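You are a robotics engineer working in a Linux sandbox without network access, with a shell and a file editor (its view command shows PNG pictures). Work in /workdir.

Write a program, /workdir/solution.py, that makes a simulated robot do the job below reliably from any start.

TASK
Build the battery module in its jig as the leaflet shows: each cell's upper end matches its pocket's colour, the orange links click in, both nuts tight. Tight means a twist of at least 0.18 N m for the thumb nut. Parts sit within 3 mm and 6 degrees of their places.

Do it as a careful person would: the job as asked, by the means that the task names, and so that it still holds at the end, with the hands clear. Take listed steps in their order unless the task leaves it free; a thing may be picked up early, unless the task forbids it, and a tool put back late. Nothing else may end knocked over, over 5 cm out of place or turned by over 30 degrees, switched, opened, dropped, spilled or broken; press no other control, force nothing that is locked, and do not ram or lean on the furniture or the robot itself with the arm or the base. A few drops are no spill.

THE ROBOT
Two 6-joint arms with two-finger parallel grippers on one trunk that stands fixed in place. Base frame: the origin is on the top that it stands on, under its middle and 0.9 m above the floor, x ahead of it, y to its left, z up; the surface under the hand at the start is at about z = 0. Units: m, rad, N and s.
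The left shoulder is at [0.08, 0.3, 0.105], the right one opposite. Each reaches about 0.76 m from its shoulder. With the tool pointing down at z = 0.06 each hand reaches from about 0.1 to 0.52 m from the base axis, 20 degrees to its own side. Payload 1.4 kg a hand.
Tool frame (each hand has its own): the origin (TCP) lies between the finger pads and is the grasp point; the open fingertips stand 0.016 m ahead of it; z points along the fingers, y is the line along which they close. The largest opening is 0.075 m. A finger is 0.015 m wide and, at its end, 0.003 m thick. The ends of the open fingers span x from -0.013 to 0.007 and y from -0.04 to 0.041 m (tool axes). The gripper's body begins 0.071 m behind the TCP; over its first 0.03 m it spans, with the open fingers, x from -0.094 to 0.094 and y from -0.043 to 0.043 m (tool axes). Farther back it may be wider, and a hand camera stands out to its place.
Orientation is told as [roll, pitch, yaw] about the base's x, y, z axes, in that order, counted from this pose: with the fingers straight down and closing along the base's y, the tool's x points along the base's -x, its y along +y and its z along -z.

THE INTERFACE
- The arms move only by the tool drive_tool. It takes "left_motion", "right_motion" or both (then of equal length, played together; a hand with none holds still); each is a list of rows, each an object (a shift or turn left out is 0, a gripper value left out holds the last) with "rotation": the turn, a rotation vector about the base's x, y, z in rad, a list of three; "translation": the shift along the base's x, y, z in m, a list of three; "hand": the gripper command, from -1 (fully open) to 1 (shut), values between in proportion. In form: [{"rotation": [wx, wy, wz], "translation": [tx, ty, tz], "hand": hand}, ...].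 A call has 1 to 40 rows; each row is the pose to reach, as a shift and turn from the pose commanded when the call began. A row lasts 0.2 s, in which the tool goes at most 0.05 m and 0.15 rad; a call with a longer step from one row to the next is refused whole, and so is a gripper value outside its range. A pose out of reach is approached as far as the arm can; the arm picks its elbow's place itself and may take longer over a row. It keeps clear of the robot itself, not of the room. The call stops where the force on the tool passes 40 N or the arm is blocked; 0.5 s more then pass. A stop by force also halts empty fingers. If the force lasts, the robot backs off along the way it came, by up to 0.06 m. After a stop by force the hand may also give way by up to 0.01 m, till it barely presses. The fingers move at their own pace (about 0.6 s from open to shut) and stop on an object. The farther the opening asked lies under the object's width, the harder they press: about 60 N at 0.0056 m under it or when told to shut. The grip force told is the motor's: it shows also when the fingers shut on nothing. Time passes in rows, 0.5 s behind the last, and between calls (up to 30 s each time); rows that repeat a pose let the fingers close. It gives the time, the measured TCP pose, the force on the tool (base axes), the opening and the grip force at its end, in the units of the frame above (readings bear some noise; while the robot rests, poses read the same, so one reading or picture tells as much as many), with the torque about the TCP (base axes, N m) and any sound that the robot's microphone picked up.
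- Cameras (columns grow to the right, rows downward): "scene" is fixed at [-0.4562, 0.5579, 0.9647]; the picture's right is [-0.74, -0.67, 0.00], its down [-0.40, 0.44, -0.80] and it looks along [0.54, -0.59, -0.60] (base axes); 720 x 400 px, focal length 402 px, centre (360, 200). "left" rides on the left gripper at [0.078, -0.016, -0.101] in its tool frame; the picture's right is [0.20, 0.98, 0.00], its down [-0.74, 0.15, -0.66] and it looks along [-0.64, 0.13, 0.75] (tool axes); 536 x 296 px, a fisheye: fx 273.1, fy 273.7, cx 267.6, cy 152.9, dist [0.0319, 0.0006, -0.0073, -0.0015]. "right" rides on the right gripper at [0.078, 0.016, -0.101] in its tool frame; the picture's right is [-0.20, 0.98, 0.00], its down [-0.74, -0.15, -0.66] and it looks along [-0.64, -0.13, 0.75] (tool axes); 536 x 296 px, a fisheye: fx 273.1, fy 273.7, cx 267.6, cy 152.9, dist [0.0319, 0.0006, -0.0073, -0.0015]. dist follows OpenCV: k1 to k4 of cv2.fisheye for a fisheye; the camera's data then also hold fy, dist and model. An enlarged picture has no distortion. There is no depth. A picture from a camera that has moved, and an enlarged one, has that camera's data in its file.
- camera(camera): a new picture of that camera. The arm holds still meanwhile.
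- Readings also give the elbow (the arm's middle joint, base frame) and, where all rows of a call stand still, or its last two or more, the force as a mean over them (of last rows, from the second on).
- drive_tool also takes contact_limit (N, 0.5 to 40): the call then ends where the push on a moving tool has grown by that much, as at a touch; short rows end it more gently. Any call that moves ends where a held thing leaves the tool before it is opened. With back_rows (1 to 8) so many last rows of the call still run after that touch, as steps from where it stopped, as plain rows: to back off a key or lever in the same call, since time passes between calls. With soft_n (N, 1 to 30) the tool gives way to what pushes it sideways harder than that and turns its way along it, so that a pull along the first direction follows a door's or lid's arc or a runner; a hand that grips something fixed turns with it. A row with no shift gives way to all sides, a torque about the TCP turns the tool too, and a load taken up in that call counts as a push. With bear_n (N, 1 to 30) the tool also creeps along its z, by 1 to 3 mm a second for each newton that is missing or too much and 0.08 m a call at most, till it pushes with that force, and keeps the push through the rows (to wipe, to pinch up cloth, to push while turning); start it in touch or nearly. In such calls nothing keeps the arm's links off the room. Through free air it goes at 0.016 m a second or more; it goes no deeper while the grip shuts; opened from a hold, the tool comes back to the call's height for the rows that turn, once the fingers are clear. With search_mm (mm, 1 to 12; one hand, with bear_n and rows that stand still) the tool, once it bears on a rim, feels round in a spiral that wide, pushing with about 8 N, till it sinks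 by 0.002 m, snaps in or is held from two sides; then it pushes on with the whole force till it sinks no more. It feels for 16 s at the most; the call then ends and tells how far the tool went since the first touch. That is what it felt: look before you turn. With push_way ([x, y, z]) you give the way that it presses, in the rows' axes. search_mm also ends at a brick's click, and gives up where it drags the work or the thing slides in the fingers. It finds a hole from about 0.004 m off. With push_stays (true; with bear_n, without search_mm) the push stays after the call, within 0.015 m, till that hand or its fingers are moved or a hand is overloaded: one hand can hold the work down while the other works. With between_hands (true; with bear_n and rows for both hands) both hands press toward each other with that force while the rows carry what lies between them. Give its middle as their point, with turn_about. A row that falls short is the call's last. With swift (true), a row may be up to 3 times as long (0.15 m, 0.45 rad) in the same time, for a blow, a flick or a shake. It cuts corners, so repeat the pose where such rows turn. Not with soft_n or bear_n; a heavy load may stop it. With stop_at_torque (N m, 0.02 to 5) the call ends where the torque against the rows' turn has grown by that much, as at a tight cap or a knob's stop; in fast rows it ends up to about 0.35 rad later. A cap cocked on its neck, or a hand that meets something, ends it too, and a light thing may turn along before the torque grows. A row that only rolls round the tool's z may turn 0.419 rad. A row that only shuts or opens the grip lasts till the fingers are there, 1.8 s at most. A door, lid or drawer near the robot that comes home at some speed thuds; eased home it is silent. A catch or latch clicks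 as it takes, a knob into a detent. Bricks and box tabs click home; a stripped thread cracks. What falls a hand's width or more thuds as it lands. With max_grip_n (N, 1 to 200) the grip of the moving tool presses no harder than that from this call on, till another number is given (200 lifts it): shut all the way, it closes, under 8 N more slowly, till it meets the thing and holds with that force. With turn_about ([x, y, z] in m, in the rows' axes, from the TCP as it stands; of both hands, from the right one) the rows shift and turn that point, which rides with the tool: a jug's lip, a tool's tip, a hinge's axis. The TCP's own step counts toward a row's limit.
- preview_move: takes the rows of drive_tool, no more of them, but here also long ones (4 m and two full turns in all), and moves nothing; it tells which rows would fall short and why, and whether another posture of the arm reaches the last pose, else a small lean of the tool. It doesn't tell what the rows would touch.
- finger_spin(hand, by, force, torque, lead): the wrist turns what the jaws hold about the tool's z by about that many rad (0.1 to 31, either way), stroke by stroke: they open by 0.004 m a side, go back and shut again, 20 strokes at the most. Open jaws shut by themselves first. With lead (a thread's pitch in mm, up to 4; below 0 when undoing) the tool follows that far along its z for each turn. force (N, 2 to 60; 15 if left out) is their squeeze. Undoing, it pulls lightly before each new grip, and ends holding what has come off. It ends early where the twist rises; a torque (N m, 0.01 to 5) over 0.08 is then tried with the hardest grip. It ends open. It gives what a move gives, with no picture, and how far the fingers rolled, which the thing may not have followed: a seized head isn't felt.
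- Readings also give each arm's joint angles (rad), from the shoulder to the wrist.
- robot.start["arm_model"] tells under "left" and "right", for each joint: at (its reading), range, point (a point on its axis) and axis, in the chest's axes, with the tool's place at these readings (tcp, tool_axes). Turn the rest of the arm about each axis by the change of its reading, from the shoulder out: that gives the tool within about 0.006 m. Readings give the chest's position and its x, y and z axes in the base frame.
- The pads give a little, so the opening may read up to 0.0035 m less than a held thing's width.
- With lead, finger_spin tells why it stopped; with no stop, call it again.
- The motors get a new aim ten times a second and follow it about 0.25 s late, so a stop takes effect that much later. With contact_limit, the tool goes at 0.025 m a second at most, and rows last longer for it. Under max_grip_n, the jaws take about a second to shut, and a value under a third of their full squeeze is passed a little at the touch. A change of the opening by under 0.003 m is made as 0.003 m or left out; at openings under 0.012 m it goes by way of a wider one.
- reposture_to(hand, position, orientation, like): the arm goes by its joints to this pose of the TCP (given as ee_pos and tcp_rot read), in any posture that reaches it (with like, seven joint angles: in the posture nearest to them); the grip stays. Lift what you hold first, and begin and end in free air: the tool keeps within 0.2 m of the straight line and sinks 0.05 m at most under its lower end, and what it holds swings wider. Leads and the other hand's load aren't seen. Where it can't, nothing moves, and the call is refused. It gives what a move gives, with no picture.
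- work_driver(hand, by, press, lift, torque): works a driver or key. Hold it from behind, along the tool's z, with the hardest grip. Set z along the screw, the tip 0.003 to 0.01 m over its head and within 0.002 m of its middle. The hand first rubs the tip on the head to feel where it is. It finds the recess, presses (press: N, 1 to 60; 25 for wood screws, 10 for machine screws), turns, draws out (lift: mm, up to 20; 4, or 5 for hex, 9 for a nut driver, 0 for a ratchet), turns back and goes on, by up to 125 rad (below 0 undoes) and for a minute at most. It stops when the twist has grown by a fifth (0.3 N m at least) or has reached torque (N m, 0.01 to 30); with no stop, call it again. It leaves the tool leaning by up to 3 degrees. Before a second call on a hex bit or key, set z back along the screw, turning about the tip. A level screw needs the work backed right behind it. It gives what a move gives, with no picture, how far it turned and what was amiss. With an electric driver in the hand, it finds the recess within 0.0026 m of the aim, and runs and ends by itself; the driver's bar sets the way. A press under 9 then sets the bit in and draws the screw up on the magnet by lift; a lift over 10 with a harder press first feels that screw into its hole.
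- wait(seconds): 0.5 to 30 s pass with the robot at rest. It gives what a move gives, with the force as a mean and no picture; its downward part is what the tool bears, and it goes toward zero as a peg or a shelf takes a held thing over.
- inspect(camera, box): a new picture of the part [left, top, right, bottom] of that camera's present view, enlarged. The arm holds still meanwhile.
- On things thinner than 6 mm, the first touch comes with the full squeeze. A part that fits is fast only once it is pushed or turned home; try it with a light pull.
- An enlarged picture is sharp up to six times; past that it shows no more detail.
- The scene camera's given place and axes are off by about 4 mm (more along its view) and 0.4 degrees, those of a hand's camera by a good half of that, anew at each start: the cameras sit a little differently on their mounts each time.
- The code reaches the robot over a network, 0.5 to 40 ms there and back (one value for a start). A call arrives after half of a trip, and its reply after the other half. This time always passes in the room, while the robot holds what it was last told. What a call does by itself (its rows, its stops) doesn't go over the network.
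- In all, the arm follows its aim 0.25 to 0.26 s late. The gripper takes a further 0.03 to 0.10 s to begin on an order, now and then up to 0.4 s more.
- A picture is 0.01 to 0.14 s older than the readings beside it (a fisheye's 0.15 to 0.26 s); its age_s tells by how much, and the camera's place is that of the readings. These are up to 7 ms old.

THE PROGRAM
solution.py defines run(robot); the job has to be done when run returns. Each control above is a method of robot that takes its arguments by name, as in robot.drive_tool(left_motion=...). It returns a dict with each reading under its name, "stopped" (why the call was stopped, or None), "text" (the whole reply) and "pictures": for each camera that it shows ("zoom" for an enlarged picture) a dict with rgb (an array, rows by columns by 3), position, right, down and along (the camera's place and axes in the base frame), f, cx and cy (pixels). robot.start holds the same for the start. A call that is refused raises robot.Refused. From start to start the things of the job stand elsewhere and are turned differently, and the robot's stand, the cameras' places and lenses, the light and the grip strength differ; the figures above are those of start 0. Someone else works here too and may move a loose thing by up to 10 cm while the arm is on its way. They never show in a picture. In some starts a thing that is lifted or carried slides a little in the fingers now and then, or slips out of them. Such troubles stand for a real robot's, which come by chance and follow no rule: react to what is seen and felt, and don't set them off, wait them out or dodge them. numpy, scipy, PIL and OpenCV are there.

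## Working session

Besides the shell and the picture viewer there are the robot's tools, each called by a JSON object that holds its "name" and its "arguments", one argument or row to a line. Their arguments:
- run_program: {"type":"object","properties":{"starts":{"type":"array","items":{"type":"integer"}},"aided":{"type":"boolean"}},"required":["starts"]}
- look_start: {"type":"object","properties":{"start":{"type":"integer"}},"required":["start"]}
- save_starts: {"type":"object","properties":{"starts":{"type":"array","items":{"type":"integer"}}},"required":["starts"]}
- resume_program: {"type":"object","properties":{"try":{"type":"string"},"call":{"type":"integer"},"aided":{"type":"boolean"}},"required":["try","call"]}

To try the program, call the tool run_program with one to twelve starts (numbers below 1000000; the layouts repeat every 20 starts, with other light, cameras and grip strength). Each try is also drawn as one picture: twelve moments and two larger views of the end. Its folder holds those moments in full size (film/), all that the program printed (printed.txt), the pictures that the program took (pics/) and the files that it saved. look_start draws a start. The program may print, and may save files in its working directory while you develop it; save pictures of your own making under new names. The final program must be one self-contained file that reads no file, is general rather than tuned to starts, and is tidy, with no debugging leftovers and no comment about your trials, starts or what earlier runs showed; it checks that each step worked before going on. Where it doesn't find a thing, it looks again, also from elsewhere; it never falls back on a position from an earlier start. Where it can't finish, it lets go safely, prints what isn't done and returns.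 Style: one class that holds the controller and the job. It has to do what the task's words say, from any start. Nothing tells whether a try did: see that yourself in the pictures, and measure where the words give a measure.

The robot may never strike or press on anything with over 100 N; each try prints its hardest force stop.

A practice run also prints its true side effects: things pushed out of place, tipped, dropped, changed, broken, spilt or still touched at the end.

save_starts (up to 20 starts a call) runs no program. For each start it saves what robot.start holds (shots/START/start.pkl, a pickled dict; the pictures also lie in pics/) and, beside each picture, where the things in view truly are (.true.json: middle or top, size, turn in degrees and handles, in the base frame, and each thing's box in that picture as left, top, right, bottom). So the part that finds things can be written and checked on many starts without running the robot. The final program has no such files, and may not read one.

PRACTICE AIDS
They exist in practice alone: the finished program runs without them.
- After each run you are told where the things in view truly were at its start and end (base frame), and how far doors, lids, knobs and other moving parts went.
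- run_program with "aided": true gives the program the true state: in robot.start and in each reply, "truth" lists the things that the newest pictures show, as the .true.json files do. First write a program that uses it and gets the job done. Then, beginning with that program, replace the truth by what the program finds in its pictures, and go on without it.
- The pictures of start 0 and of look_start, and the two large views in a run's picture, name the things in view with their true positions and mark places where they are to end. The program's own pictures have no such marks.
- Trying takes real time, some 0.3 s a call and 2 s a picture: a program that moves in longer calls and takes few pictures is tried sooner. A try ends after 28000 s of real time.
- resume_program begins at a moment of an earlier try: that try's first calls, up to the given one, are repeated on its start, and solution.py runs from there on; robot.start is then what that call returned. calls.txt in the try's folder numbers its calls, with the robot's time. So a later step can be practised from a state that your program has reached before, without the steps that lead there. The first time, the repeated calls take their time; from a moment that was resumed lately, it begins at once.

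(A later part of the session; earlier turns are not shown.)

```bash
cd /workdir/src; wc -l *.py; cat mk.sh; cat job.py
```

```text
   671 core.py
   254 ctl.py
   116 devtail.py
    39 drop.py
    37 h9.py
   749 job.py
     4 tail.py
    29 x1.py
     2 x2.py
    24 x3.py
     7 x4.py
     2 x5.py
    33 x6.py
    19 x7.py
    52 x8.py
     8 x9.py
  2046 total
#!/bin/bash
cd /workdir/src; cat core.py ctl.py "$@" > ../solution.py; python3 -m py_compile ../solution.py

    # ---- Finding things ----

    def viewpoint(self, hand, xy, yaw, ahead, height=TRAVEL):
        """The pose from which the camera has this place so far ahead of it."""
        camera = self.arms[hand].mount[:2, 3]
        return pose([*xy, height], yaw) @ pose(-camera - [ahead, 0])

    def inward_yaw(self, hand):
        """The yaw at which a hand's camera looks toward the other hand's side."""
        return -self.arms[hand].side * np.pi / 2

    def park(self, hand):
        stand = pose([250, self.arms[hand].side * 380, TRAVEL], self.inward_yaw(hand) / 4)
        if np.linalg.norm(gap(self.hand_pose(hand), stand) * [1, 1, 1, 100, 100, 100]) > 15:
            self.travel(hand, stand)

    def make_way(self, hand):
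        """Parks the other hand."""
        self.park(HANDS[hand == "left"])

    def prepare(self):
        """Calibrates the cameras, finds the module base, and calibrates both arms on it."""
        for hand in HANDS:
            self.move(hand, at_height(self.hand_pose(hand), TRAVEL), WIDEST)
            for x in (250, 200, 300):
                self.move(hand, pose([x, self.arms[hand].side * 300, TRAVEL]))
                if self.calibrate_mount(hand, self.look(hand)):
                    break
            else:
                raise RuntimeError(f"the {hand} camera does not show its fingers")
        for hand, place in ((hand, [x, self.arms[hand].side * y, TRAVEL])
                            for x in (260, 320, 200) for hand in HANDS for y in (200, 120, 40, 280, 360)):
            self.move(hand, pose(place))
            self.base = find_base(self.look(hand))
            if self.base is not None:
                break
            if abs(place[1]) == 360:
                self.park(hand)
        else:
            raise RuntimeError("the module base was not found")
        self.main, self.helper = HANDS if self.base[1, 3] > 0 else HANDS[::-1]
        self.sight_base(self.main, [(0, 70), (0.45, 110), (-0.45, 60), (-1, 60), (-1.2, 150), (-0.7, 170)])
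        self.sight_base(self.helper, [(-1, 220), (-1.2, 215), (-0.85, 200), (-1.1, 190), (-0.75, 225)])

    def sight_base(self, hand, stands):
        """Calibrates an arm from several stands, each a yaw in quarter turns and a distance."""
        for quarters, ahead in stands:
            self.move(hand, self.viewpoint(hand, self.base[:2, 3], -quarters * self.inward_yaw(hand), ahead))
            view = self.look(hand, apply(self.base, np.vstack([rod_points(xy, 15, POST_TOP, 35) for xy in STUDS])))
            base = find_base(view, self.base)
            if base is not None:
                self.calibrate_arm(hand, view, base)
        self.park(hand)
        if len(self.arms[hand].sightings) < 2:
            raise RuntimeError(f"the {hand} camera does not see the module base well enough")

    def on_module(self, placed):
        x, y, _ = apply(inverse(self.base), placed[:3, 3])
        return abs(x) < 42 and abs(y) < 108

    def in_work_area(self, placed):
        """Whether a place is near the jig, and not among the leaflet's pictures of parts."""
        x, y, _ = apply(inverse(self.base), placed[:3, 3])
        return -210 < x < (LEAFLET[0, 0] - 8 if LEAFLET[0, 1] < y < LEAFLET[-1, 1] else 210)

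    def astray(self, part):
        """Whether a loose part is anywhere but upright on the mat, with room for an upright hand."""
        return (lean_of(part.pose) > 6 * DEG or abs(part.pose[2, 3] - MAT) > 8 or self.on_module(part.pose)
                or self.taker(part) is None)

    def notice(self, view):
        """Enters the loose parts that a picture shows, and gives them."""
        seen = []
        for kind, count in KIT:
            fitted = [part.pose for part in self.fitted if part.kind is kind]
            anywhere = kind.name in self.upset
            for placed in find_parts(view, kind, anywhere) if len(fitted) < count else []:
                if self.on_module(placed) and not (anywhere and placed[2, 3] > MAT + 2.5):
                    placed = self.in_pocket(view, kind, placed) if anywhere and kind in CELLS else None
                if (placed is None or distance(placed, view.camera) > 220 or not self.in_work_area(placed)
                        or any(coincide(view, kind, placed, other) for other in fitted)):
                    continue
                known = [part for part in self.lying(kind)
                         if apart(kind, part.pose, placed) < 14 or anywhere and coincide(view, kind, part.pose, placed)]
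                if known or not attitude(placed) or self.unclaimed(kind, placed):
                    part = known[0] if known else SimpleNamespace(kind=kind)
                    doubtful = anywhere and (kind is NUT or kind not in PLATES and lean_of(placed) > 9 * DEG)
                    part.pose = self.scrutinise(view, kind, placed) if doubtful else placed
                    self.loose += [] if known else [part]
                    seen.append(part)
        return seen

    def in_pocket(self, view, kind, placed):
        """The pose of a cell that shows in the pocket nearest to this place, or None."""
        seat = min((self.base @ pose([*xy, POCKET_FLOOR]) for xy in POCKETS), key=lambda seat: distance(seat, placed))
        found = fit(view, kind.look, seat, LYING)
        return found.pose if found.whole > 0.8 and distance(found.pose, seat) < 5 else None

    def unclaimed(self, kind, placed):
        """Whether a fallen part is a missing one of this kind. A lying cell passes for either colour."""
        return kind in self.missing() and all(apart(kind, part.pose, placed) > 12 for part in self.loose if part.kind in CELLS)

    def scrutinise(self, view, kind, placed):
        """Sharpens the pose of a part that may have fallen in an enlarged picture, which also tells a nut's upper face."""
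        enlarged = self.look(view.arm, np.vstack([rim_of(kind, shifted(placed, step)) for step in 8 * np.r_[np.eye(3), -np.eye(3)]]))
        if kind is NUT and abs(placed[2, 2]) > np.cos(25 * DEG):
            if shows_collar(enlarged, placed) != bool(attitude(placed)):
                placed = placed @ pose([0, 0, NUT.size[2]], roll=np.pi)
        if not on_mat(kind, placed) or abs(placed[2, 2]) < 0.5:
            found = fit(self.unobstructed(enlarged, kind, placed), look_of(kind, placed), placed, FALLEN, (14, 9, 6, 4))
            placed = found.pose if found.share > 0.4 else placed
        if on_mat(kind, placed):
            return fit(self.unobstructed(view, kind, placed), look_of(kind, placed), laid(kind, placed), LYING).pose
        return placed

    def unobstructed(self, view, kind, placed):
        """The view without the standing cells that are nearer to the camera than a part at this pose."""
        range_ = distance(pose(middle_of(kind, placed)), view.camera)
        return without(view, *(rim_of(part.kind, part.pose) for part in self.standing_cells()
                               if distance(part.pose, view.camera) < range_ and distance(part.pose, placed) > 8))

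    def standing_cells(self):
        """The cells that stand upright and are not yet covered by the holder."""
        covered = any(part.kind is HOLDER for part in self.fitted)
        return [part for part in self.loose + self.fitted if part.kind in CELLS and lean_of(part.pose) < 6 * DEG and not covered]

    def lying(self, kind):
        return [part for part in self.loose if part.kind is kind]

    def missing(self):
        return [kind for kind, count in KIT
                if len(self.lying(kind)) + sum(part.kind is kind for part in self.fitted) < count]

    def stands(self):
        """Hands and poses to look for parts from, all over the bench. Once one is lost, those round its last place come first."""
        hands = (self.main, self.helper)
        stands = [(hand, pose([x, self.arms[hand].side * y, TRAVEL], quarters * self.inward_yaw(hand)))
                  for places in STANDS for hand in hands for x, y, quarters in places]
        if self.last_seen is None:
            return stands
        place = np.clip(self.last_seen, self.base[:2, 3] - [50, np.inf], self.base[:2, 3] + [110, np.inf])
        for hand, quarters in itertools.product(hands, (1, 0, 0.5, 1.4)):
            stand = self.viewpoint(hand, place, quarters * self.inward_yaw(hand), 70)
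            if self.arms[hand].side * stand[1, 3] > -60 and self.reaches(hand, stand, 6 * DEG):
                stands.append((hand, stand))
        return sorted(stands, key=lambda stand: distance(stand[1], pose(place)) + 250 * (self.arms[stand[0]].side * place[1] < 0))

    def survey(self, kinds):
        """Looks over the bench, stand by stand, until no part of these kinds is missing."""
        for hand, stand in self.stands():
            if not any(kind in kinds for kind in self.missing()):
                break
            self.make_way(hand)
            self.travel(hand, stand, WIDEST)
            self.notice(self.look(hand))

    # ---- Planning ----

    def obstacles(self, *skip):
        """Points on all that is known to stand on the bench, but for these parts."""
        if self.base is None:
            return np.zeros((0, 3))
        points = [body_of(part.kind, part.pose) for part in self.loose + self.fitted if all(part is not other for other in skip)]
        module = [slab(39, 104, 10), slab(31, 72, POCKET_RIM)]
        module += [round_edge(xy, z, 3 if z > POST_TOP else 9, RED)[:, :3] for xy in STUDS for z in np.linspace(11, STUD_TOP, 7)]
        return np.vstack(points + self.rack + [apply(self.base, np.vstack(module))])

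    def plan_grip(self, hand, kind, placed, opening, skip=None, lean=0.5 * DEG):
        """The hand's pose for holding a part that stands here, clear of its neighbours, or None."""
        points, options = self.obstacles(skip), []
        for turn in np.arange(24) * 15 * DEG if kind.round else (-np.pi / 2, np.pi / 2):
            frame = upright(placed @ pose([0, 0, kind.grip], turn))
            room = clearance(points, frame, kind.span, opening)
            if room > -4:
                options.append((min(room, 5) - abs(yaw_of(frame) - self.inward_yaw(hand)) * (1 if kind.round else 4), frame))
        for _, frame in sorted(options, key=lambda option: -option[0]):
            if self.reaches(hand, frame, lean) and self.reaches(hand, raised(frame, 30), lean + 4 * DEG):
                return frame
        return None

    def plan_take(self, hand, part, lean=8 * DEG):
        """The hand's pose for taking a part from the mat, or None, also if that lies far on the other hand's side."""
        if self.arms[hand].side * part.pose[1, 3] < -100:
            return None
        return self.plan_grip(hand, part.kind, part.pose, part.kind.opening, part, lean)

    def taker(self, part):
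        """The hand that can take a part from the mat, the nearer one if both can, or None."""
        hands = sorted(HANDS, key=lambda hand: -self.arms[hand].side * part.pose[1, 3])
        return next((hand for hand in hands if self.plan_take(hand, part) is not None), None)

    def overhead(self, hand, frame):
        """The highest upright pose above this one, up to the travel height, in which the hand hardly leans."""
        for height in np.arange(max(TRAVEL, frame[2, 3] + 50), frame[2, 3] + 45, -12):
            if self.reaches(hand, at_height(upright(frame), height), 4 * DEG):
                return at_height(upright(frame), height)
        return raised(upright(frame), 45)

    def can_hold(self, hand, frame):
        """Whether the hand reaches this pose and the way to it, clear of the leaflet and not far on the other hand's side."""
        arm, away = self.arms[hand], frame @ pose([0, 0, 45])
        if not (arm.side * frame[1, 3] > -100 and self.reaches(hand, frame, 2 * DEG)
                and all(self.reaches(hand, other, 8 * DEG) for other in (away, raised(frame, 45)))):
            return False
        joints = self.chain(hand, self.solve(hand, away, arm.home)[0] + arm.offsets)[2] + arm.shift
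        return np.linalg.norm(joints[:, None] - apply(self.base, LEAFLET), axis=2).min() > 60

    def hindrances(self, *skip):
        """The obstacles, the leaflet and the arms' own feet, which a hand may meet on its way to a stray part."""
        feet = [round_edge(arm.pivots[0, :2], z, 55, RED)[:, :3] for arm in self.arms.values() for z in range(0, 200, 25)]
        return np.vstack([self.obstacles(*skip), apply(self.base, LEAFLET), *feet])

    def landings(self, kind, roll, hold, points):
        """Poses between the hands for a part at this roll that leave room for this hold. The roomiest come first."""
        side, options = self.arms[self.main].side, []
        points = points[np.linalg.norm(points[:, :2] - [self.base[0, 3], 0], axis=1) < 280]
        for x, y, yaw in itertools.product(range(-15, 51, 16), range(-85, 11, 19), range(0, 360, 12)):
            spot = pose([self.base[0, 3] + x, side * y, MAT], yaw * DEG) @ resting(kind, roll)
            around = np.linalg.norm(points[:, :2] - middle_of(kind, spot)[:2], axis=1).min() - kind.size.max() / 2
            options.append((min(room_for(points, kind, spot, hold), around, 16), spot))
        options.sort(key=lambda option: self.dice.uniform(0, 2) - option[0])
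        return [spot for room, spot in options if room > 7]

    def tipping_spots(self, kind, roll, points):
        """A few poses between the hands from which a rolled-over part can be tipped up, even if it lands a little turned."""
        hold, _ = tipping(kind, roll)
        spots = (spot for spot in self.landings(kind, roll, hold, points) if any(
            all(self.can_hold(hand, shifted(spot, [0, 0, 0, 0, 0, turn * DEG]) @ hold) for turn in (-7, 7)) for hand in HANDS))
        return list(itertools.islice(spots, 20))

    def ways_to_hold(self, part, holds, points, least, depths=(0,)):
        """Those of these holds, or shallower ones, that leave enough room, each with a hand for it. The better come first."""
        options = []
        for hold, depth in itertools.product(holds, depths):
            hold = hold @ pose([0, 0, -depth])
            room, lean = room_for(points, part.kind, part.pose, hold), lean_of(part.pose @ hold)
            if room > least and lean < 44 * DEG:
                options.append((4 * lean - min(room, 4) - depth + self.dice.uniform(0, 2), hold))
        for (_, hold), hand in itertools.product(sorted(options, key=lambda option: option[0]), (self.main, self.helper)):
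            if self.can_hold(hand, part.pose @ hold):
                yield hand, hold

    def plan_recovery(self, part):
        """The hand, hold and end poses that bring a stray part a step nearer to standing on the mat, or None.
< truncated lines 266-476 >
...elf.shift(part, *plan)
                return True
        for part in strays:
            plan = (len(strays) == len(self.lying(kind)) or self.on_module(part.pose)) and self.plan_room(part)
            if plan:
                self.unseat(plan[0])
                self.shift(*plan)
                return True
        return False

    def fetch(self, kind):
        """Gets a part of this kind into the main hand."""
        self.snags = 0
        for _ in range(24):
            if self.recover(kind):
                continue
            parts = [part for part in self.lying(kind) if not self.astray(part)]
            if not parts:
                break
            part = min(parts, key=lambda part: distance(part.pose, self.base))
            if self.plan_take(self.main, part, 0.5 * DEG) is None:
                self.shift(part, self.taker(part))
                continue
            if kind in PLATES:
                self.study_module()
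            if self.take(self.main, part):
                return
        raise RuntimeError(f"no {kind.name} could be taken")

    # ---- Building ----

    def refine_base(self, view):
        """Sharpens the module's pose from what shows of the base, or of the topmost plate on it."""
        look, level, above = base_look, 0, self.fitted
        for i, part in enumerate(self.fitted):
            if part.kind in PLATES:
                look, level, above = part.kind.look, part.seat[2, 3], self.fitted[i + 1:]
        bodies = [apply(self.base, rod_points(xy, max(POST_TOP, self.stack_height() if level else 0), STUD_TOP, 3)) for xy in STUDS]
        for part in above:
            points = rim_of(part.kind, part.seat)
            bodies.append(apply(self.base, np.maximum(points, [-np.inf, -np.inf, POCKET_RIM])))
        held = self.arms[self.main].held
        bodies += [rim_of(held.kind, view.hand @ held.relative)] if held else []
        found = fit(without(view, *bodies), look, raised(self.base, level), (3, 3, 1.5, 0.3 * DEG, 0.3 * DEG, 1 * DEG), (8, 5, 3, 2))
        if found.count > 25 and found.share > 0.5:
            self.base = raised(found.pose, -level)
        return found.count > 25 and found.share > 0.5

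    def stack_height(self):
        return max(part.seat[2, 3] + part.kind.face for part in self.fitted if part.kind in PLATES)

    def let_go(self, seat, rest):
        """Lets go of the held part. True if it then shows at rest; else it counts as loose again."""
        part = SimpleNamespace(kind=self.arms[self.main].held.kind, seat=seat, pose=self.base @ rest)
        self.release(self.main)
        if self.track(self.main, part, LYING) and np.linalg.norm(gap(part.pose, self.base @ rest)[:3]) < 4:
            self.fitted.append(part)
            return True
        self.unseat(part)
        return False

    def unseat(self, part):
        self.fitted = [other for other in self.fitted if other is not part]
        self.loose = [other for other in self.loose if other is not part] + [part]
        self.upset.add(part.kind.name)

    def align(self, seat, height, tolerance):
        """Brings the held part over its seat, by sight. False if it had to be set down, to be taken anew."""
        hand = self.main
        held = self.arms[hand].held
        for _ in range(4):
            self.move(hand, self.carrying(hand, raised(self.base @ seat, height)), stride=15)
            self.settle(hand, self.carrying(hand, raised(self.base @ seat, height)), tolerance, 3)
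            view = self.look(hand)
            among_cells = seat[2, 3] + height < POCKET_FLOOR + CELL
            if not among_cells and not self.gauge(hand, view):
                continue
            if held.kind not in PLATES:
                self.refine_base(view)
            goal = self.carrying(hand, raised(self.base @ seat, height))
            if not self.reaches(hand, self.carrying(hand, self.base @ seat), 2.5 * DEG):
                break
            if np.linalg.norm(gap(view.hand, goal)[:3]) < 4 and self.settle(hand, goal, tolerance):
                return True
        self.set_down(hand)
        return False

    def lower(self, place, margin=2.5):
        """Lowers the held part to a place on the module, with a light wiggle if it catches. True if it gets there."""
        hand = self.main
        self.move(hand, self.carrying(hand, raised(self.base @ place, -3)), stride=3)
        if self.held_height() > place[2, 3] + margin:
            caught, sway = self.held_height(), 4 if self.arms[hand].held.kind in PLATES else 2.2
            goal = self.carrying(hand, self.base @ at_height(place, caught - 5))
            self.follow(hand, [shifted(goal, [sway * np.cos(turn), sway * np.sin(turn), 0, 0, 0, DEG * np.sin(1.5 * turn)])
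                               for turn in np.linspace(0, 4 * np.pi, 24)] + [goal])
            if self.held_height() < caught - 2:
                self.move(hand, self.carrying(hand, raised(self.base @ place, -3)), stride=3)
        return self.held_height() < place[2, 3] + margin

    def insert_cell(self, seat):
        """Puts the held cell into a pocket. False if it has to be taken anew."""
        hand = self.main
        held = self.arms[hand].held
        frame = self.plan_grip(hand, held.kind, self.base @ seat, held.kind.span + 7)
        if frame is None:
            raise RuntimeError("there is no room for the fingers at a pocket")
        held.turn = yaw_of(frame) - yaw_of(self.base)
        self.travel(hand, self.carrying(hand, raised(self.base @ seat, CELL + 12)))
        for offset in SEARCH[:8]:
            aimed = seat @ pose(offset[:2])
            if not self.align(aimed, CELL + 12, 1.5) or not self.align(aimed, 19, 0.9):
                return False
            if self.lower(aimed):
                return self.let_go(seat, seat)
        raise RuntimeError("a cell does not go into its pocket")

    def insert_link(self, seat):
        """Sets the held link on its two cells and presses it in. False if it has to be taken anew."""
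        hand = self.main
        self.travel(hand, self.carrying(hand, raised(self.base @ seat, 30)))
        for offset in SEARCH[:8]:
            aimed = seat @ pose(offset[:2], offset[2])
            if not self.align(aimed, 6, 0.7):
                return False
            if self.lower(aimed, 2.2):
                return self.let_go(seat, seat) and self.press_link(self.fitted[-1])
        raise RuntimeError("a link does not go onto its cells")

    def press_link(self, link):
        """Presses a link's middle with the shut fingertips, harder and harder, till it is heard to snap in."""
        hand, snaps = self.main, self.snaps
        touch = upright(raised(link.pose, LINK.size[2] + FINGER_TIP))
        self.move(hand, raised(touch, 25), 0)
        self.move(hand, raised(touch, 5), stride=10)
        self.settle(hand, raised(touch, 5), 1.2, 3)
        self.move(hand, touch, stride=3)
        for force in (12, 20, 25, 30):
            if self.snaps == snaps:
                self.drive(hand, [np.zeros(6)] * 6, bear_n=force)
        for _ in range(3):
            if self.snaps == snaps and not self.readings["stopped"]:
                self.drive(hand, [np.r_[0, 0, -depth, 0, 0, 0] for depth in (1, 2, 3, 4, 4)])
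        self.withdraw(hand, raised(touch, 35))
        if self.snaps == snaps:
            self.unseat(link)
        return self.snaps > snaps

    def study_module(self):
        """With the hand still empty, sights the module from where a plate will hide it."""
        hand = self.main
        stand = upright(self.base) @ pose([0, 0, STUD_TOP + 24], self.inward_yaw(hand))
        self.make_way(hand)
        self.travel(hand, stand, WIDEST)
        self.move(hand, stand)
        self.settle(hand, stand, 1.5, 2)
        if not self.refine_base(self.look(hand)):
            raise RuntimeError("the module does not show as it should")

    def held_height(self):
        """How high the held part's underside is on the module, at its higher stud hole."""
        holes = np.c_[STUDS, [0, 0]] * (self.arms[self.main].held.kind in PLATES)
        return apply(inverse(upright(self.base)) @ self.held_pose(self.main), holes)[:, 2].max()

    def thread(self, seat):
        """Lowers the held plate or nut over the studs as far as it slides. False if it has to be taken anew."""
        hand = self.main
        held, tips = self.arms[hand].held, at_height(seat, STUD_TOP)
        rest = at_height(seat, THREAD_TOP) if held.kind is NUT else seat
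        held.turn = self.inward_yaw(hand) / 2 * held.kind.round
        self.travel(hand, self.carrying(hand, raised(self.base @ tips, 12)))
        if not self.align(tips, 12, 2):
            return False
        for offset in SEARCH:
            aimed = tips @ pose(offset[:2], offset[2])
            if not self.align(aimed, 3, 0.6):
                return False
            self.move(hand, self.carrying(hand, raised(self.base @ aimed, -7)), stride=2)
            if self.sunk_below(STUD_TOP - 3):
                if held.kind in PLATES:
                    self.move(hand, self.carrying(hand, self.base @ at_height(aimed, rest[2, 3] + 12)), stride=6)
                if self.lower(at_height(aimed, rest[2, 3])) and self.sunk_below(rest[2, 3] + 3):
                    return self.let_go(seat, rest)
        raise RuntimeError(f"the {held.kind.name} does not go over the studs")

    def sunk_below(self, height):
        """Whether a picture shows the held part below this height on the module."""
        return self.gauge(self.main, self.look(self.main)) and self.held_height() < height

    def tighten(self, nut, seated=False):
        """Runs a nut down with a light grip, then turns it on in small steps till the wrist feels it tight.

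        False if the nut is no longer on its stud.
        """
        hand, opening, firm = self.main, NUT.opening, 0
        yaws = [yaw for yaw in np.arange(170, -171, -10) * DEG
                if self.reaches(hand, pose(nut.pose[:3, 3] + [0, 0, NUT.grip], yaw))][1:-1]
        self.travel(hand, pose(nut.pose[:3, 3] + [0, 0, NUT.grip + 15], yaws[0]), opening)
        for _ in range(30):
            self.move(hand, pose(nut.pose[:3, 3] + [0, 0, NUT.grip + 1], yaws[0]), opening, 10)
            if not self.track(hand, nut, LYING):
                self.unseat(nut)
                return False
            place = nut.pose[:3, 3] + [0, 0, NUT.grip]
            low = nut.pose[2, 3] < (self.base @ nut.seat)[2, 3] + 3
            self.settle(hand, pose(place + [0, 0, 1], yaws[0]), 1, 2)
            self.grip(hand, 0, max_grip_n=TIGHTENING_GRIP if seated else RUNNING_GRIP)
            for yaw in np.linspace(yaws[0], yaws[-1], 45 if seated else 7 if low else 4)[1:]:
                slipped = (not self.move(hand, pose(place, yaw)) or distance(self.hand_pose(hand), nut.pose) > 3
                           or self.width(hand) < NUT.span - 2.5)
                self.twists.append(self.readings[hand + "_wrist_torque"][2])
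                twist = self.twists[-1] - np.median(self.twists[:18])
                firm += seated and not slipped and twist > TIGHT
                if low and not seated and (slipped or twist > 0.09):
                    seated = True
                    break
                if slipped or firm == 2:
                    break
            self.grip(hand, opening)
            if firm == 2:
                self.move(hand, raised(self.hand_pose(hand), 20), stride=10)
                return True
        raise RuntimeError("a thumb nut does not get tight")

    def build_in(self, kind, seat, insert):
        """Fetches a part and inserts it, again and again till it is in."""
        for _ in range(8):
            with contextlib.suppress(InterruptedError):
                self.fetch(kind)
                if insert(seat):
                    return
        raise RuntimeError(f"the {kind.name} does not stay in the fingers or in its place")

    def fit_cells(self):
        """Fills the red pockets, then the blue ones, and again any whose cell had to make room meanwhile."""
        seats = [((RED_CELL, BLUE_CELL)[i % 2], pose([*POCKETS[i], POCKET_FLOOR])) for i in (0, 2, 4, 6, 8, 1, 3, 5, 7, 9)]
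        for _ in range(25):
            empty = [(kind, seat) for kind, seat in seats if all(part.seat is not seat for part in self.fitted)]
            if not empty:
                return
            self.build_in(*empty[0], self.insert_cell)
        raise RuntimeError("the cells do not stay in their pockets")

    def fit_holder(self):
        self.build_in(HOLDER, pose([0, 0, POST_TOP]), self.thread)

    def fit_links(self):
        for y in POCKETS[:5, 1]:
            self.build_in(LINK, pose([0, y, LINK_SEAT]), self.insert_link)

    def fit_board(self):
        self.build_in(BOARD, pose([0, 0, HOLDER_TOP]), self.thread)

    def fit_lid(self):
        self.build_in(LID, pose([0, 0, HOLDER_TOP]), self.thread)

    def fit_nuts(self):
        for stud in STUDS:
            self.build_in(NUT, pose([*stud, LID_TOP]), lambda seat: self.thread(seat) and self.tighten(self.fitted[-1]))
        if not self.tighten(self.fitted[-2], seated=True):
            raise RuntimeError("the first thumb nut does not show on its stud")

    def find_kit(self):
        self.survey(KINDS)
        self.rack = [slab(16, 18, RACK_TOP) + [*cell.pose[:2, 3], 0] for cell in self.standing_cells()]
        if self.missing():
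            print("Not found so far:", ", ".join(kind.name for kind in self.missing()))

    def clear_hand(self, hand):
        """Sets down what a hand still holds, on the mat or else right where it is, and parks the hand."""
        with contextlib.suppress(RuntimeError, InterruptedError, self.robot.Refused):
            if self.arms[hand].held:
                self.set_down(hand)
        with contextlib.suppress(RuntimeError, InterruptedError, self.robot.Refused):
            if self.arms[hand].held:
                depths = np.linspace(0, self.held_pose(hand)[2, 3] + 5, 40)
                self.drive(hand, [np.r_[0, 0, -depth, 0, 0, 0] for depth in depths], contact_limit=10)
                self.release(hand)
        with contextlib.suppress(RuntimeError, self.robot.Refused):
            self.park(hand)

    def build(self):
        steps = [("finding the base", self.prepare), ("finding the parts", self.find_kit), ("cells", self.fit_cells),
                 ("holder", self.fit_holder), ("links", self.fit_links), ("board", self.fit_board),
                 ("lid", self.fit_lid), ("nuts", self.fit_nuts)]
        try:
            while steps:
                steps[0][1]()
                steps.pop(0)
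            print("The module is built and both nuts are tight.")
        except (RuntimeError, self.robot.Refused) as error:
            print(f"Stopped, since {error}. Not done: {', '.join(name for name, _ in steps)}.")
        for hand in sorted(HANDS, key=lambda hand: self.arms[hand].held is not None):
            self.clear_hand(hand)
```

```bash
cd /workdir/src; sed -n 262,478p job.py
```

```text
        spots = [spot @ twin for spot in self.tipping_spots(kind, roll, points) for twin in twins]
        for hand, hold in ways:
            ends = self.reachable(hand, hold, (spot for spot in spots if room_for(points, kind, spot, hold) > 7))
            if ends:
                return hand, hold, ends
        return None

    def reachable(self, hand, hold, spots):
        """The first few of these poses to which a hand can bring a part in this hold."""
        return list(itertools.islice((spot for spot in spots if self.can_hold(hand, spot @ hold)), 4))

    def plan_room(self, part):
        """The standing cell that keeps the hands from a stray part, and the hand, hold and end poses to put it aside, or None."""
        cells = [cell for cell in self.standing_cells() if cell is not part]
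        ways = self.ways_to_hold(part, holds_for(part.kind, attitude(part.pose)), self.hindrances(part, *cells), -1.5, (0, -3.5))
        groups = [[cell for cell in cells if room_for(rim_of(cell.kind, cell.pose), part.kind, part.pose, hold) < 1] for _, hold in ways]
        spots = [self.base @ pose([-24, self.arms[self.main].side * y]) for y in range(135, 286, 25)]
        for cell in itertools.chain(*sorted(groups, key=len)):
            frame, points = self.plan_take(self.main, cell), self.obstacles(cell)
            for spot in sorted(spots, key=lambda spot: -distance(spot, part.pose)) if frame is not None else []:
                end = self.plan_grip(self.main, cell.kind, spot, cell.kind.opening, cell)
                if end is not None and np.linalg.norm(points[:, :2] - spot[:2, 3], axis=1).min() > 20:
                    return cell, self.main, inverse(cell.pose) @ frame, [at_height(end, MAT)]
        return None

    # ---- Taking and holding ----

    def track(self, hand, part, *freedoms):
        """Looks whether a part is still about where it was, and sharpens its pose."""
        view = self.look(hand)
        view = self.unobstructed(view, part.kind, part.pose) if attitude(part.pose) else view
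        for freedom in freedoms:
            found = fit(view, look_of(part.kind, part.pose), part.pose, freedom)
            if found.share > part.kind.sure - 0.1:
                part.pose = found.pose
                return True
        return False

    def approach(self, hand, part, hold):
        """Goes over a loose part and finds it again. Gives the hold to take it with, or None."""
        planned, fallen = part.pose, hold is not None
        frame = planned @ hold if fallen else self.plan_take(hand, part)
        if frame is None:
            return self.forget(part)
        self.make_way(hand)
        self.travel(hand, self.overhead(hand, frame), WIDEST)
        seen = any(other is part for other in self.notice(self.look(hand)))
        if not seen and not self.track(hand, part, FALLEN if fallen else LYING):
            return self.forget(part)
        if fallen:
            spin = yaw_of(inverse(part.pose) @ planned)
            part.pose = part.pose @ pose(yaw=spin if part.kind.round else np.pi * round(spin / np.pi))
            clear = room_for(self.hindrances(part), part.kind, part.pose, hold) > -3
            return hold if clear and np.linalg.norm(gap(planned, part.pose)[3:]) < 20 * DEG else None
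        frame = self.plan_take(hand, part)
        return None if frame is None or self.astray(part) else inverse(levelled(part.pose)) @ frame

    def take(self, hand, part, hold=None):
        """Takes a loose part; a stray one with the given hold. False if it is no longer there or is missed."""
        kind, fallen = part.kind, hold is not None
        span = span_of(kind, hold) if fallen else kind.span
        opening = span + 9 if fallen else kind.opening
        hold = self.approach(hand, part, hold)
        if hold is None:
            return False
        overhead = self.overhead(hand, part.pose @ hold)
        if abs(gap(self.hand_pose(hand), overhead)[5]) > 0.3:
            self.move(hand, overhead)
        clear = np.clip(rim_of(kind, inverse(hold))[:, 2].max(), None, 6) + FINGER_TIP + 8
        freedoms = [LYING] + [FALLEN] * (kind.name in self.upset)
        for height in [clear + 22] * fallen + [clear, 0]:
            frame = levelled(part.pose) @ hold @ pose([0, 0, height])
            self.move(hand, frame, opening, 15)
            self.settle(hand, frame, 1.2, 2)
            blocked = np.linalg.norm(gap(self.hand_pose(hand), frame)[:3]) > 7
            if blocked or not self.track(hand, part, *freedoms):
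                self.withdraw(hand, overhead)
                self.forget(part)
                self.snags += blocked
                if self.snags > 3:
                    raise RuntimeError(f"something keeps the hand from the {kind.name}")
                return False
        self.settle(hand, levelled(part.pose) @ hold, 0.8, 3)
        self.pinch(hand)
        frame = self.hand_pose(hand)
        if abs(self.width(hand) - span) > 5:
            self.grip(hand, opening)
            self.move(hand, overhead)
            return False
        self.forget(part)
        relative = inverse(frame) @ part.pose
        relative[1, 3] = -round(relative[1, 2]) * span / 2
        if kind.round and not attitude(part.pose):
            relative = relative @ pose(yaw=-yaw_of(relative))
        elif kind is not BOARD and not attitude(part.pose) and yaw_of(relative) * self.inward_yaw(hand) > 0:
            relative = relative @ pose(yaw=np.pi)
        self.arms[hand].held = SimpleNamespace(kind=kind, span=span, relative=relative, turn=0)
        self.move(hand, raised(levelled(frame), 30), stride=10)
        return True

    def forget(self, part):
        self.loose = [other for other in self.loose if other is not part]
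        self.last_seen = part.pose[:2, 3]

    def gauge(self, hand, view):
        """Measures how the held part sits in the fingers, also after a slide. False if it does not show there."""
        held = self.arms[hand].held
        freedom = (2, 2, 1.5, 3 * DEG, 3 * DEG, 0.01 if held.kind.round else 2 * DEG)
        best = fit(view, held.kind.whole_look, view.hand @ held.relative, freedom)
        if best.share < 0.75:
            slides = [pose([x, 0, z], pitch=pitch * DEG) for x, z, pitch in
                      itertools.product((-5, 0, 5), (0, -4, -8, -12), (-14, -7, 0, 7, 14))]
            other = max((fit(view, held.kind.whole_look, view.hand @ slide @ held.relative, freedom) for slide in slides),
                        key=lambda found: found.count)
            best = other if other.count > 1.2 * best.count else best
        if best.share > 0.55:
            held.relative = inverse(view.hand) @ best.pose
        return best.share > 0.55

    def release(self, hand):
        """Lets go of the held part and lifts the fingers off it. Only between cells do they open narrowly."""
        held, self.arms[hand].held = self.arms[hand].held, None
        self.grip(hand, held.span + 7 if held.kind in CELLS else held.kind.opening)
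        self.move(hand, raised(self.hand_pose(hand), 30), stride=10)

    def free_spot(self, kind, favourite=None):
        """A free place on the mat where both hands can take a part of this kind."""
        points, side = self.obstacles(), self.arms[self.main].side
        points, spots = points[np.linalg.norm(points[:, :2] - [290, 0], axis=1) < 260], []
        for x, y, yaw in itertools.product(range(240, 331, 10), range(-80, 21, 10), (0, -0.35, -0.7, -1.05)):
            spot = pose([x, side * y, MAT], side * yaw)
            room = (np.abs(apply(inverse(spot), points)[:, :2]) - kind.size[:2] / 2).max(1).min()
            for hand in HANDS:
                frame = spot @ pose([0, 0, kind.grip], self.inward_yaw(hand))
                room = min(room, clearance(points, frame, kind.span, kind.opening))
            stretch = max(np.linalg.norm(spot[:2, 3] - arm.pivots[0, :2]) for arm in self.arms.values())
            bonus = 4 * (favourite is not None and np.allclose(spot, favourite))
            spots.append((min(room, 15) - max(stretch - 375, 0) / 5 + yaw + bonus, spot))
        for _, spot in sorted(spots, key=lambda option: -option[0]):
            if all(self.plan_grip(hand, kind, spot, kind.opening) is not None for hand in HANDS):
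                return spot
        raise RuntimeError("there is no free place between the hands")

    def carrying(self, hand, placed):
        """The hand's pose that brings the held part to this place."""
        held = self.arms[hand].held
        return levelled(placed) @ pose(yaw=held.turn) @ inverse(held.relative)

    def held_pose(self, hand):
        return self.hand_pose(hand) @ self.arms[hand].held.relative

    def lay(self, hand, spot):
        """Lowers the held part to this place on the mat. True if it got there and was let go."""
        kind = self.arms[hand].held.kind
        self.move(hand, self.carrying(hand, raised(spot, 15)))
        self.move(hand, self.carrying(hand, raised(spot, -4)), stride=5)
        self.gauge(hand, self.look(hand))
        placed = self.held_pose(hand)
        if underside(kind, placed) > MAT + 5:
            return False
        self.loose.append(SimpleNamespace(kind=kind, pose=laid(kind, placed)))
        self.release(hand)
        return True

    def set_down(self, hand, ends=()):
        """Sets the held part down on the mat: at one of the given poses, or else upright where both hands reach it."""
        held = self.arms[hand].held
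        held.turn = self.inward_yaw(hand) * (held.kind.round and not ends)
        spot = ends[0] if ends else self.free_spot(held.kind)
        for attempt in range(1, 6):
            self.travel(hand, self.carrying(hand, raised(spot, 45)))
            view = self.look(hand)
            self.gauge(hand, view)
            self.notice(without(view, rim_of(held.kind, self.held_pose(hand))))
            planned, spot = spot, spot if ends else self.free_spot(held.kind, spot)
            if np.allclose(planned, spot) and self.lay(hand, spot):
                return
            spot = ends[attempt % len(ends)] if ends else spot
        raise RuntimeError(f"the {held.kind.name} cannot be set down")

    def shift(self, part, hand, hold=None, ends=()):
        """Takes a loose part and sets it down between the hands."""
        if self.take(hand, part, hold):
            self.set_down(hand, ends)

    def recover(self, kind):
        """Searches for what is missing of a kind, and works on one of its stray parts. False if none can be."""
        if kind in self.missing() or any(map(self.astray, self.lying(kind))):
            self.upset.add(kind.name)
            self.survey([kind])
        strays = list(filter(self.astray, self.lying(kind)))
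        for part in strays:
            plan = self.plan_recovery(part)
            if plan:
                self.shift(part, *plan)
                return True
        for part in strays:
            plan = (len(strays) == len(self.lying(kind)) or self.on_module(part.pose)) and self.plan_room(part)
            if plan:
                self.unseat(plan[0])
                self.shift(*plan)
                return True
        return False

    def fetch(self, kind):
        """Gets a part of this kind into the main hand."""
        self.snags = 0
        for _ in range(24):
            if self.recover(kind):
                continue
            parts = [part for part in self.lying(kind) if not self.astray(part)]
            if not parts:
                break
            part = min(parts, key=lambda part: distance(part.pose, self.base))
            if self.plan_take(self.main, part, 0.5 * DEG) is None:
                self.shift(part, self.taker(part))
                continue
```

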